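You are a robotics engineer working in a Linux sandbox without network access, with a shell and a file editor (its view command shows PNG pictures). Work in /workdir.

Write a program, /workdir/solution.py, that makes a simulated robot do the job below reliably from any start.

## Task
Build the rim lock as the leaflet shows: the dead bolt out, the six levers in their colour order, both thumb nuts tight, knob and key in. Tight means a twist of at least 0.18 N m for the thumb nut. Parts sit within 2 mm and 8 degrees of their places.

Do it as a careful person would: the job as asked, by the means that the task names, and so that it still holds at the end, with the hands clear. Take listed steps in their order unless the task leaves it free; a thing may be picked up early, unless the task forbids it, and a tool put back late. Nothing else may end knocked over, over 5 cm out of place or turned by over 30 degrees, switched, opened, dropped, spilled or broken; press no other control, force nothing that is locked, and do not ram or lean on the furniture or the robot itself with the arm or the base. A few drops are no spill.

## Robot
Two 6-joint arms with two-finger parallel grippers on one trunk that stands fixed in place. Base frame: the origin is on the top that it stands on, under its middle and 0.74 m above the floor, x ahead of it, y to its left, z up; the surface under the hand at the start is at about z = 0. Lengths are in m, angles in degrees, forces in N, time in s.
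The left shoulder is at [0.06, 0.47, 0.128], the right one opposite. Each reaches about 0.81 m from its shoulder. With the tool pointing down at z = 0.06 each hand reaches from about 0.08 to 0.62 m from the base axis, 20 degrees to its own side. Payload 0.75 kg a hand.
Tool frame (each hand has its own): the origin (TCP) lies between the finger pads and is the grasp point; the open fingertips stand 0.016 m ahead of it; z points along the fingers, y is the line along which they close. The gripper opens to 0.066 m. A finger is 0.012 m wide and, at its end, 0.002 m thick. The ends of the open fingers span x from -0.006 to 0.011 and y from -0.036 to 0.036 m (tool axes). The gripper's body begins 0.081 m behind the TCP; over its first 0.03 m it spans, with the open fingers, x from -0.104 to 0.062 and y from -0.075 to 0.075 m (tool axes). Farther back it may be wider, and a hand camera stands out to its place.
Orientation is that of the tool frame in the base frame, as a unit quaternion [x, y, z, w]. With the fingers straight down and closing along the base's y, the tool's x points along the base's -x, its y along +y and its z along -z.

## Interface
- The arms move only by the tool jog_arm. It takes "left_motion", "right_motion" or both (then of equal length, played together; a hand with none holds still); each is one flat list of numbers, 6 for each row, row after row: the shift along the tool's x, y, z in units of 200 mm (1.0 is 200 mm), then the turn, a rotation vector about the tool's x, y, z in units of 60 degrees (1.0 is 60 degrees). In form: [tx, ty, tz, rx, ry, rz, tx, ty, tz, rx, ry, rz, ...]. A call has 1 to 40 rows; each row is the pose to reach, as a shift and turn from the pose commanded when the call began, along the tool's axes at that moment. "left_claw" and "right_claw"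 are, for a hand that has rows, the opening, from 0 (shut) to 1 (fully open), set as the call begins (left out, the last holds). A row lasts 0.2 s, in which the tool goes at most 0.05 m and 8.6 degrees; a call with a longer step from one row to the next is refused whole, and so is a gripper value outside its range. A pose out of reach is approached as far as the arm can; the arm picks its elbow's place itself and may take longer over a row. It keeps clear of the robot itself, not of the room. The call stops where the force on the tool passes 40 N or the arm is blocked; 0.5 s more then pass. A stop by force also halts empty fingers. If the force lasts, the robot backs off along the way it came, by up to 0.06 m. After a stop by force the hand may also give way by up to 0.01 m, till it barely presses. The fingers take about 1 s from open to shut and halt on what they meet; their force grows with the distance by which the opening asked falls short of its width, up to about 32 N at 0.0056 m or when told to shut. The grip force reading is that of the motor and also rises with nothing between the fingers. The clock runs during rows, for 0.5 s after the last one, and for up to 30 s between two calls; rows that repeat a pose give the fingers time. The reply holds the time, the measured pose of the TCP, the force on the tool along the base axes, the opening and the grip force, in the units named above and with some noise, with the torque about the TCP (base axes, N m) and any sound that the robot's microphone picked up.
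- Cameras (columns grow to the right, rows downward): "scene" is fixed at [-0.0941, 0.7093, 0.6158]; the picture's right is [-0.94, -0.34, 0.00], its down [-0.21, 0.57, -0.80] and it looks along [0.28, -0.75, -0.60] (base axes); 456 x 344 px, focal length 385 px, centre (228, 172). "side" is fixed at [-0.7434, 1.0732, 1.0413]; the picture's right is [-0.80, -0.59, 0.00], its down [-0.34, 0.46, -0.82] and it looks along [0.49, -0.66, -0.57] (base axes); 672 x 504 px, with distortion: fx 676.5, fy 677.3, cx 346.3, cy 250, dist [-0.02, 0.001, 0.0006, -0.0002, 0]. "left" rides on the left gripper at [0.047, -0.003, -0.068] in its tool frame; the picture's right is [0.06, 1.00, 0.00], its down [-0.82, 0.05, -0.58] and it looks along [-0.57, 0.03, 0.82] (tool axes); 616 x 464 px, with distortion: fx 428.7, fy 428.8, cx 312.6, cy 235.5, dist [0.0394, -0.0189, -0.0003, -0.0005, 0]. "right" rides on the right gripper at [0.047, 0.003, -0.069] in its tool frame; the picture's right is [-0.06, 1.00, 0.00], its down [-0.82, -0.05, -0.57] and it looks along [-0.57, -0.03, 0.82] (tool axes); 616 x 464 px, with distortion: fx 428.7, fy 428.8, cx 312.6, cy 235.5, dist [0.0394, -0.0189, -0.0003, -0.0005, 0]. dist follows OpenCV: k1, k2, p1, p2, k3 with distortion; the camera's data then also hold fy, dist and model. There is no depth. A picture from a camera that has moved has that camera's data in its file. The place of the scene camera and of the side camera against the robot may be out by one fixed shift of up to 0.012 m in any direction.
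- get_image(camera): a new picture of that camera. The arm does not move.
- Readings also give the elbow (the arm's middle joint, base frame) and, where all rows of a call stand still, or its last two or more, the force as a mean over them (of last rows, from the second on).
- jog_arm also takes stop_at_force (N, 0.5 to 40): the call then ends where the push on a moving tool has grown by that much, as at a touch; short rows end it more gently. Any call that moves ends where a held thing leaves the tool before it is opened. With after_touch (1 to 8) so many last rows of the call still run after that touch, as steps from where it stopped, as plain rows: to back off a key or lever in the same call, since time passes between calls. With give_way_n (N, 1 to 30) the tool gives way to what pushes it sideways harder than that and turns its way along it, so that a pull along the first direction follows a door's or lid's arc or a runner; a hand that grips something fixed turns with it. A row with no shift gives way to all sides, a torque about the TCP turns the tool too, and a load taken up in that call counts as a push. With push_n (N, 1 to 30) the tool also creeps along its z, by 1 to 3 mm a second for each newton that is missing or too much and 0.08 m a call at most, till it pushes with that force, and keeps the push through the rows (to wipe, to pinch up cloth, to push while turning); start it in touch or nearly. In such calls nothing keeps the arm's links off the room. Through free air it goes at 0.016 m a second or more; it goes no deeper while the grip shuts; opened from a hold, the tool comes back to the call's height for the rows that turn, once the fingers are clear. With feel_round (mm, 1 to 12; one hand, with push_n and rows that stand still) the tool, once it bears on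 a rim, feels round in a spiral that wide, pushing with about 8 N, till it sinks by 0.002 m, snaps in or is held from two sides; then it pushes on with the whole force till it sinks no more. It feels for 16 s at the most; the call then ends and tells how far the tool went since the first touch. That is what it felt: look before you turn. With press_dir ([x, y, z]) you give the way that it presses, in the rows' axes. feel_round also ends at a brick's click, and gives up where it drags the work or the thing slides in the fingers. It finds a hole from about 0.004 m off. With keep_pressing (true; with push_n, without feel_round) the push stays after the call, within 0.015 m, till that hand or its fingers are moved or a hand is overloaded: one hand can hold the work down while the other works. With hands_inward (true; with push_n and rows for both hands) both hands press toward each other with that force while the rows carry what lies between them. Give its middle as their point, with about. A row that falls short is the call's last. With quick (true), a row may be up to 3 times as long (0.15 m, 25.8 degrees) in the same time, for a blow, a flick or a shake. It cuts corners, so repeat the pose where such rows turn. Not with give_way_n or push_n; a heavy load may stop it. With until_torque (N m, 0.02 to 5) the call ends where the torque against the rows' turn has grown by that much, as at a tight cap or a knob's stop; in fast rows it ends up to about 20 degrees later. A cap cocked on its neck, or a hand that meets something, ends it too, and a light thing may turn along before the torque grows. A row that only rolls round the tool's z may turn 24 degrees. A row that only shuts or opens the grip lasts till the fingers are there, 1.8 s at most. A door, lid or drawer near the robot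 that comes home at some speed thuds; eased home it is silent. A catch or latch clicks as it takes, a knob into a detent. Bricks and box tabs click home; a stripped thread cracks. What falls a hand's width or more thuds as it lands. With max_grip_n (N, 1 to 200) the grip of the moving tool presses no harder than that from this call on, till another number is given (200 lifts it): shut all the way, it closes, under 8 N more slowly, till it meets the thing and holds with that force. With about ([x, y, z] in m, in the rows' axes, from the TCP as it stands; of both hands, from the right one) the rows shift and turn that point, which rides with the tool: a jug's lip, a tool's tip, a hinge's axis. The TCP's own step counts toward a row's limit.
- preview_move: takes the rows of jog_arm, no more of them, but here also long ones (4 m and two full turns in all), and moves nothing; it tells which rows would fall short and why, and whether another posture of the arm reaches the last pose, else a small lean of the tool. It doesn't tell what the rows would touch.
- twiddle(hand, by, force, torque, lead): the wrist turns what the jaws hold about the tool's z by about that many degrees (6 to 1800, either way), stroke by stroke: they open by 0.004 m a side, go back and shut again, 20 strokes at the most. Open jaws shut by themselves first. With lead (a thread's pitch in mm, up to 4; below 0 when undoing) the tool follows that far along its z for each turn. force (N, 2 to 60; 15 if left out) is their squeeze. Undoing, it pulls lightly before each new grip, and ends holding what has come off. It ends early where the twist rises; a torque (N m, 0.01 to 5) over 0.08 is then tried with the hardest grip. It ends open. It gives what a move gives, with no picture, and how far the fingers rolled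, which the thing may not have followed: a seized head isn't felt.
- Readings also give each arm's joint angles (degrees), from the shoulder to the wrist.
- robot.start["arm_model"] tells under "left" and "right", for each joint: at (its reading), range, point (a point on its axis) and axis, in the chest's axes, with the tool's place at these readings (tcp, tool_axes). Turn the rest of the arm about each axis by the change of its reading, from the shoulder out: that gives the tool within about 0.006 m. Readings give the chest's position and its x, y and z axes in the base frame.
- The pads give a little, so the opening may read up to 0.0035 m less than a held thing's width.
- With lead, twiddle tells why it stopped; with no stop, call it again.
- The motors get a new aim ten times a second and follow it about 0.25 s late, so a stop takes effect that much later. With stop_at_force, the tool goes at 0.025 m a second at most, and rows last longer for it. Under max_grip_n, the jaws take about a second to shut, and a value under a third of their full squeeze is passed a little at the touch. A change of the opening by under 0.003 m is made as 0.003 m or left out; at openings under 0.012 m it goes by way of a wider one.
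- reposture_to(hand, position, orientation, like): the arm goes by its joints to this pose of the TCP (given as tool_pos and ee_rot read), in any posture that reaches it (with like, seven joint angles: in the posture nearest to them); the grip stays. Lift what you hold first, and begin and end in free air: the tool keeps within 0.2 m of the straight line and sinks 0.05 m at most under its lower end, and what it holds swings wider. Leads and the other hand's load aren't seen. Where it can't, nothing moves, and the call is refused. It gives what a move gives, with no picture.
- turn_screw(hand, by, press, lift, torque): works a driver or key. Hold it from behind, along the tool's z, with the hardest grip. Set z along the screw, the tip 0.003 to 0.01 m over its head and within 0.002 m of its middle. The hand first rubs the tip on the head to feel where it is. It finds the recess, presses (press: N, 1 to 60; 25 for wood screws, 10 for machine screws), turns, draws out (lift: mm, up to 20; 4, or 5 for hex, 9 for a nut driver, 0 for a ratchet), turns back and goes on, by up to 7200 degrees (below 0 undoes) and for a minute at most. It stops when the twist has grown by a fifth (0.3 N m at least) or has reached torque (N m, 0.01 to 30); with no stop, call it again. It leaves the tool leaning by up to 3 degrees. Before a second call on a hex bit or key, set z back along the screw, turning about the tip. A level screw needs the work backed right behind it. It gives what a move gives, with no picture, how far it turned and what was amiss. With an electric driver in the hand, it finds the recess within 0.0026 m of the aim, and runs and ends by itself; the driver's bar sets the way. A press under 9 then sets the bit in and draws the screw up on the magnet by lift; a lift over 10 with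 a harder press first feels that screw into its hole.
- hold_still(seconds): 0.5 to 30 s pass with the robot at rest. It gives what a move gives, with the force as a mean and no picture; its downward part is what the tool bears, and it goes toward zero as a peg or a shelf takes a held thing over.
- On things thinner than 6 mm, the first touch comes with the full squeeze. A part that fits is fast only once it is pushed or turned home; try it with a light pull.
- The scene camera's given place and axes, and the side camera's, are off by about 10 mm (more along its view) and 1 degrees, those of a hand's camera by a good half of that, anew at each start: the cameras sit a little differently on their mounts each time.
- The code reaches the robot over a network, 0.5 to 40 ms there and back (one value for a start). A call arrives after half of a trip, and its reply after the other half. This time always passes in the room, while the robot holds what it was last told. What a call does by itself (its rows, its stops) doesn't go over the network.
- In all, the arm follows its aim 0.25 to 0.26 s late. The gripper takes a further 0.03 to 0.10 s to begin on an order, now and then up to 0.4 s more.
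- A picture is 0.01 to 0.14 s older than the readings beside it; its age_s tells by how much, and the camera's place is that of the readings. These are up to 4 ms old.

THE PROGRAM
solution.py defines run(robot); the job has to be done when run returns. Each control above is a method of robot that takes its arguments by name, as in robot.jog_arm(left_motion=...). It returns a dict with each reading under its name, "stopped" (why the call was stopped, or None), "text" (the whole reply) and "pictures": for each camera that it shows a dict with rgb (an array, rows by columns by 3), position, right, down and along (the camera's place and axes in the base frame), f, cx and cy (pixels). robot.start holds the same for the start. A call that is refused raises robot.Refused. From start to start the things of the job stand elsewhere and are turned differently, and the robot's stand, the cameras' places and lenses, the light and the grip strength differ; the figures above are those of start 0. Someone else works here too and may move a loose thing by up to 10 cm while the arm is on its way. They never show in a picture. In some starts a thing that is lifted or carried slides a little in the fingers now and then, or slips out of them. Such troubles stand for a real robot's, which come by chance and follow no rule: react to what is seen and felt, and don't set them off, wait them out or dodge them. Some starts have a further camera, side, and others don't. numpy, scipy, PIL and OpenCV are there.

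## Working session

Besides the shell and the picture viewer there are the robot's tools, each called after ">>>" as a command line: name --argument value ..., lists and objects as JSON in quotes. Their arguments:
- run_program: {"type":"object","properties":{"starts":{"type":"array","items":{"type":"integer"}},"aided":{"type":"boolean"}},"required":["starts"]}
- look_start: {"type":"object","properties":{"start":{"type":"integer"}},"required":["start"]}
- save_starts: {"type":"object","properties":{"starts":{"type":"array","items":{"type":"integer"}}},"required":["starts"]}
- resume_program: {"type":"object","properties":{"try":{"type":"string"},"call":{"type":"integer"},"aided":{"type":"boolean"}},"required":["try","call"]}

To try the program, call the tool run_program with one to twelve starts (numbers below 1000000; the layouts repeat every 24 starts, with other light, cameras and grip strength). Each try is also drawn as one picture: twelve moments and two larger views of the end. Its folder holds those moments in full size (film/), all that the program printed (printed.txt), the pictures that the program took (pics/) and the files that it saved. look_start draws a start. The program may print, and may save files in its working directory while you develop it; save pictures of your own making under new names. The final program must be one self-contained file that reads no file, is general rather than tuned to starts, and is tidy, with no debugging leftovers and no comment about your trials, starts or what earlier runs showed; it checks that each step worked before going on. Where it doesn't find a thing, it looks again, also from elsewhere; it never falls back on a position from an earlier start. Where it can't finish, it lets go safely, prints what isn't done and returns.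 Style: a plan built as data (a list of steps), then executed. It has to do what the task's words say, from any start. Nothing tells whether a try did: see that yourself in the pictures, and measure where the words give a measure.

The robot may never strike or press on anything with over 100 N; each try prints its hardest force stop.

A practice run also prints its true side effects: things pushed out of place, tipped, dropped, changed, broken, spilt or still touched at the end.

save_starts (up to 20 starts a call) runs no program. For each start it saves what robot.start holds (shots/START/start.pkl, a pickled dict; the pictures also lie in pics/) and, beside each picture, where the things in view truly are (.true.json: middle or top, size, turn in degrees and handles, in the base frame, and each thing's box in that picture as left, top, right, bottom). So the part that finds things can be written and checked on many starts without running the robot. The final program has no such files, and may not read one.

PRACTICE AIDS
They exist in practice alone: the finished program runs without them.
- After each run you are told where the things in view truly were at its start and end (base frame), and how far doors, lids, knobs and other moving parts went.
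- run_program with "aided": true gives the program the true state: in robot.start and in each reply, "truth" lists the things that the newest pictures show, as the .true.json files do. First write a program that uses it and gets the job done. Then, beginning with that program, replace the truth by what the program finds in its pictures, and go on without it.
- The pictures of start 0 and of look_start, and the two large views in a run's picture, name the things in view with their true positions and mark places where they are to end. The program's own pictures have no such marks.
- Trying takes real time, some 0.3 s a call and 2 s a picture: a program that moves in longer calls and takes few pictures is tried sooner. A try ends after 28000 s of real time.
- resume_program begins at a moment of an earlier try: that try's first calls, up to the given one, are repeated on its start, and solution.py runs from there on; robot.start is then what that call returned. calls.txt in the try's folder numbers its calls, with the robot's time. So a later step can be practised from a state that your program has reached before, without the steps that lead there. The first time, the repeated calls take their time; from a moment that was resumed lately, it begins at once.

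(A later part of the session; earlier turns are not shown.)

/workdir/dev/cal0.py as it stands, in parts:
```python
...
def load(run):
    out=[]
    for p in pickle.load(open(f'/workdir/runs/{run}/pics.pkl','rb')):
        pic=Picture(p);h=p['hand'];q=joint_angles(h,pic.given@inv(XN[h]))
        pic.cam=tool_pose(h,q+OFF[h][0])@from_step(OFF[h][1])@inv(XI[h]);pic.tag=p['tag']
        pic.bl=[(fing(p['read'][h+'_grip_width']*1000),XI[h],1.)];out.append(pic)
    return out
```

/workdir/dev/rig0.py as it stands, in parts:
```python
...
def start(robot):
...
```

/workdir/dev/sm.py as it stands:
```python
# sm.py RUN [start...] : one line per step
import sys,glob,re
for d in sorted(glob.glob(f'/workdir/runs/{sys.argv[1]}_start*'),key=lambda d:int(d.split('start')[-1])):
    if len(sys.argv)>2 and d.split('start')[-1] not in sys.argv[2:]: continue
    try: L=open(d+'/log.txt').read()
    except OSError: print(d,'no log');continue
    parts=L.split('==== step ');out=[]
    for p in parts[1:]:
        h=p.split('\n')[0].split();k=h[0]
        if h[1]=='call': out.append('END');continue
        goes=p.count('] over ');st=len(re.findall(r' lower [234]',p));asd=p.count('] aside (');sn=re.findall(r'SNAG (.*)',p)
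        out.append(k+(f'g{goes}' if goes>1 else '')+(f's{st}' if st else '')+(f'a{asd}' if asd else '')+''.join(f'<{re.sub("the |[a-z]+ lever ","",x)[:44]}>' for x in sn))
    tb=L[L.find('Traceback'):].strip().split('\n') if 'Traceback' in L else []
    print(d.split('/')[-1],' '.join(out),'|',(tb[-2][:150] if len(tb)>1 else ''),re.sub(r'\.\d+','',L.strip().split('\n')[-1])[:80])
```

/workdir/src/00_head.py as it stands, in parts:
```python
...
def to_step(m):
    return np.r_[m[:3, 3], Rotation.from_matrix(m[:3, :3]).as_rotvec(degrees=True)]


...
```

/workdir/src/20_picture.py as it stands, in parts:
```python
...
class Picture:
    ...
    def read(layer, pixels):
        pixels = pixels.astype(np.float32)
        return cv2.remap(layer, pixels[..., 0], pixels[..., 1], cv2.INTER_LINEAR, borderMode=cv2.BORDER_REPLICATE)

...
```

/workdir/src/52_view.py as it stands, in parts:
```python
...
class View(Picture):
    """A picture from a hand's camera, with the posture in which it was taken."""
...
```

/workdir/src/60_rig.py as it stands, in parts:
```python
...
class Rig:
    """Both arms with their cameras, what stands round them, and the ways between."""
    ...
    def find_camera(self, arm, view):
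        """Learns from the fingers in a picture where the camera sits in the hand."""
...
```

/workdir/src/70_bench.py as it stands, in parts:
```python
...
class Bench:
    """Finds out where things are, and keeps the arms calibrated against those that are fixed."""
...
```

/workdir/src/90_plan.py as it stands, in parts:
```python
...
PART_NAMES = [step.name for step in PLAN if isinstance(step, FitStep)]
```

```bash
cd /workdir && python3 dev/sm.py 036 2>&1 | cut -c1-260 | head -80; cat dev/rec.py; sed -n 70,100p dev/x_run.py
```

```text
036_start63 0s4 1 2s1 3s2 4 5s2 6 7s1 8s3 9 10s3 11 12s3 13s1 14 15 16 17 18 19s1 20 END |  cpu 168 real 4510
036_start66 0<arm was stopped: stopped in row 4 (right han><arm was stopped: stopped in row 2 (right han> 1 2 3s2 4 5s4 6s1 7s2 8<key bush is not where it was> 9 10s1 11 12 13g2s6<follower does not sit right> 14 15 16s3<arm was stopped: stopped in row 6 (left 
036_start1006 0s1 1 2 3 4 5s1 6 7 8 9 10s3 11 12 13 14 15 16 17 18<thumb nut sat badly in fingers><arm was stopped: stopped in row 17 (left han><arm was stopped: stopped in row 13 (right ha> 19s1 20 END |  cpu 134 real 4362
036_start1010 0 1 2 3s2 4 5 6 7s1 8 9 10g2s7 11 12 13s4 14 15 16 17s1<arm was stopped: stopped in row 9 (left hand> 18s1 19s4 20g2s9 END |  cpu 97 real 5226
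036_start1015 0 1 2 3s1 4 5 6s2 7s1 8s1 9 10s1 11 12s1 13 14 15 16s2 17 18 19s1 20s1a1 END |  cpu 113 real 3848
036_start1026 0s1 1 2 3s1 4 5s2 6 7 8 9 10 11 12s2 13s4 14 15 16 17 18s3a3 19s4 20 END |  cpu 127 real 4499
036_start1031 0 1 2s1 3g2s1<does not sit right> 4 5s2 6g2s2<does not sit right> 7s3 8a1 9 10 11 12s4 13s2 14 15 16 17s1 18s1 19s4 20s3 END |  cpu 118 real 4842
036_start1049  |  
036_start1053 0 1 2 3s1 4 5s1 6 7s1 8 9 10 11 12 13s2 14 15 16s3 17s1 18 19s1 20 END |  cpu 100 real 3861
036_start1072 0 1 2 3s1 4 5s2 6s1 7s1 8s1 9a3<arm was stopped: stopped in row 9 (left hand><packing washer is not where it was><packing washer is not where it was><packing washer is not where it was><packing washer is not where it was><packing washer is not wh
# ---- dev recorder
import pickle,time
LOGF=open('log.txt','w',buffering=1)
np.set_printoptions(precision=2,suppress=True,linewidth=220)
def log(*a): print(*a,file=LOGF)
SHOTS=[];T0=time.time()
def _picture(self,arm):
    r=self.robot.get_image(camera=arm.side);shot=r['pictures'][arm.side];v=View(shot,arm);v.number=len(SHOTS)
    SHOTS.append(dict(shot,side=arm.side,q=arm.q.copy(),width=arm.width,truth=r.get('truth'),other=self.other(arm).q.copy(),Y=arm.camera,fix=arm.fix,offsets=arm.offsets.copy()))
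    return v
Rig.picture=_picture
def dump(rig,**more):
    pickle.dump(dict(pics=SHOTS,arms={a.side:dict(offsets=a.offsets,camera=a.camera,camera_cov=a.camera_cov) for a in rig.arms},**more),open('pics.pkl','wb'))
            for t in robot.last.get('truth') or []:
                if TN.get(step.name,step.name.replace(' lever','-marked lever')) in t['name']: log('  truth',t['name'],t['centre'],t['yaw'],t['tilt'])
        k=min(LAST,len(PLAN));pickle.dump(state(rig,bench),open(f'state{k}.pkl','wb'));log('==== step',k,'call',CALLS[0])
    except Exception:
        log(traceback.format_exc());b.snagged=True
    finally:
        dump(rig);b.withdraw();log('cpu',time.process_time(),'real',time.time()-T0)
```

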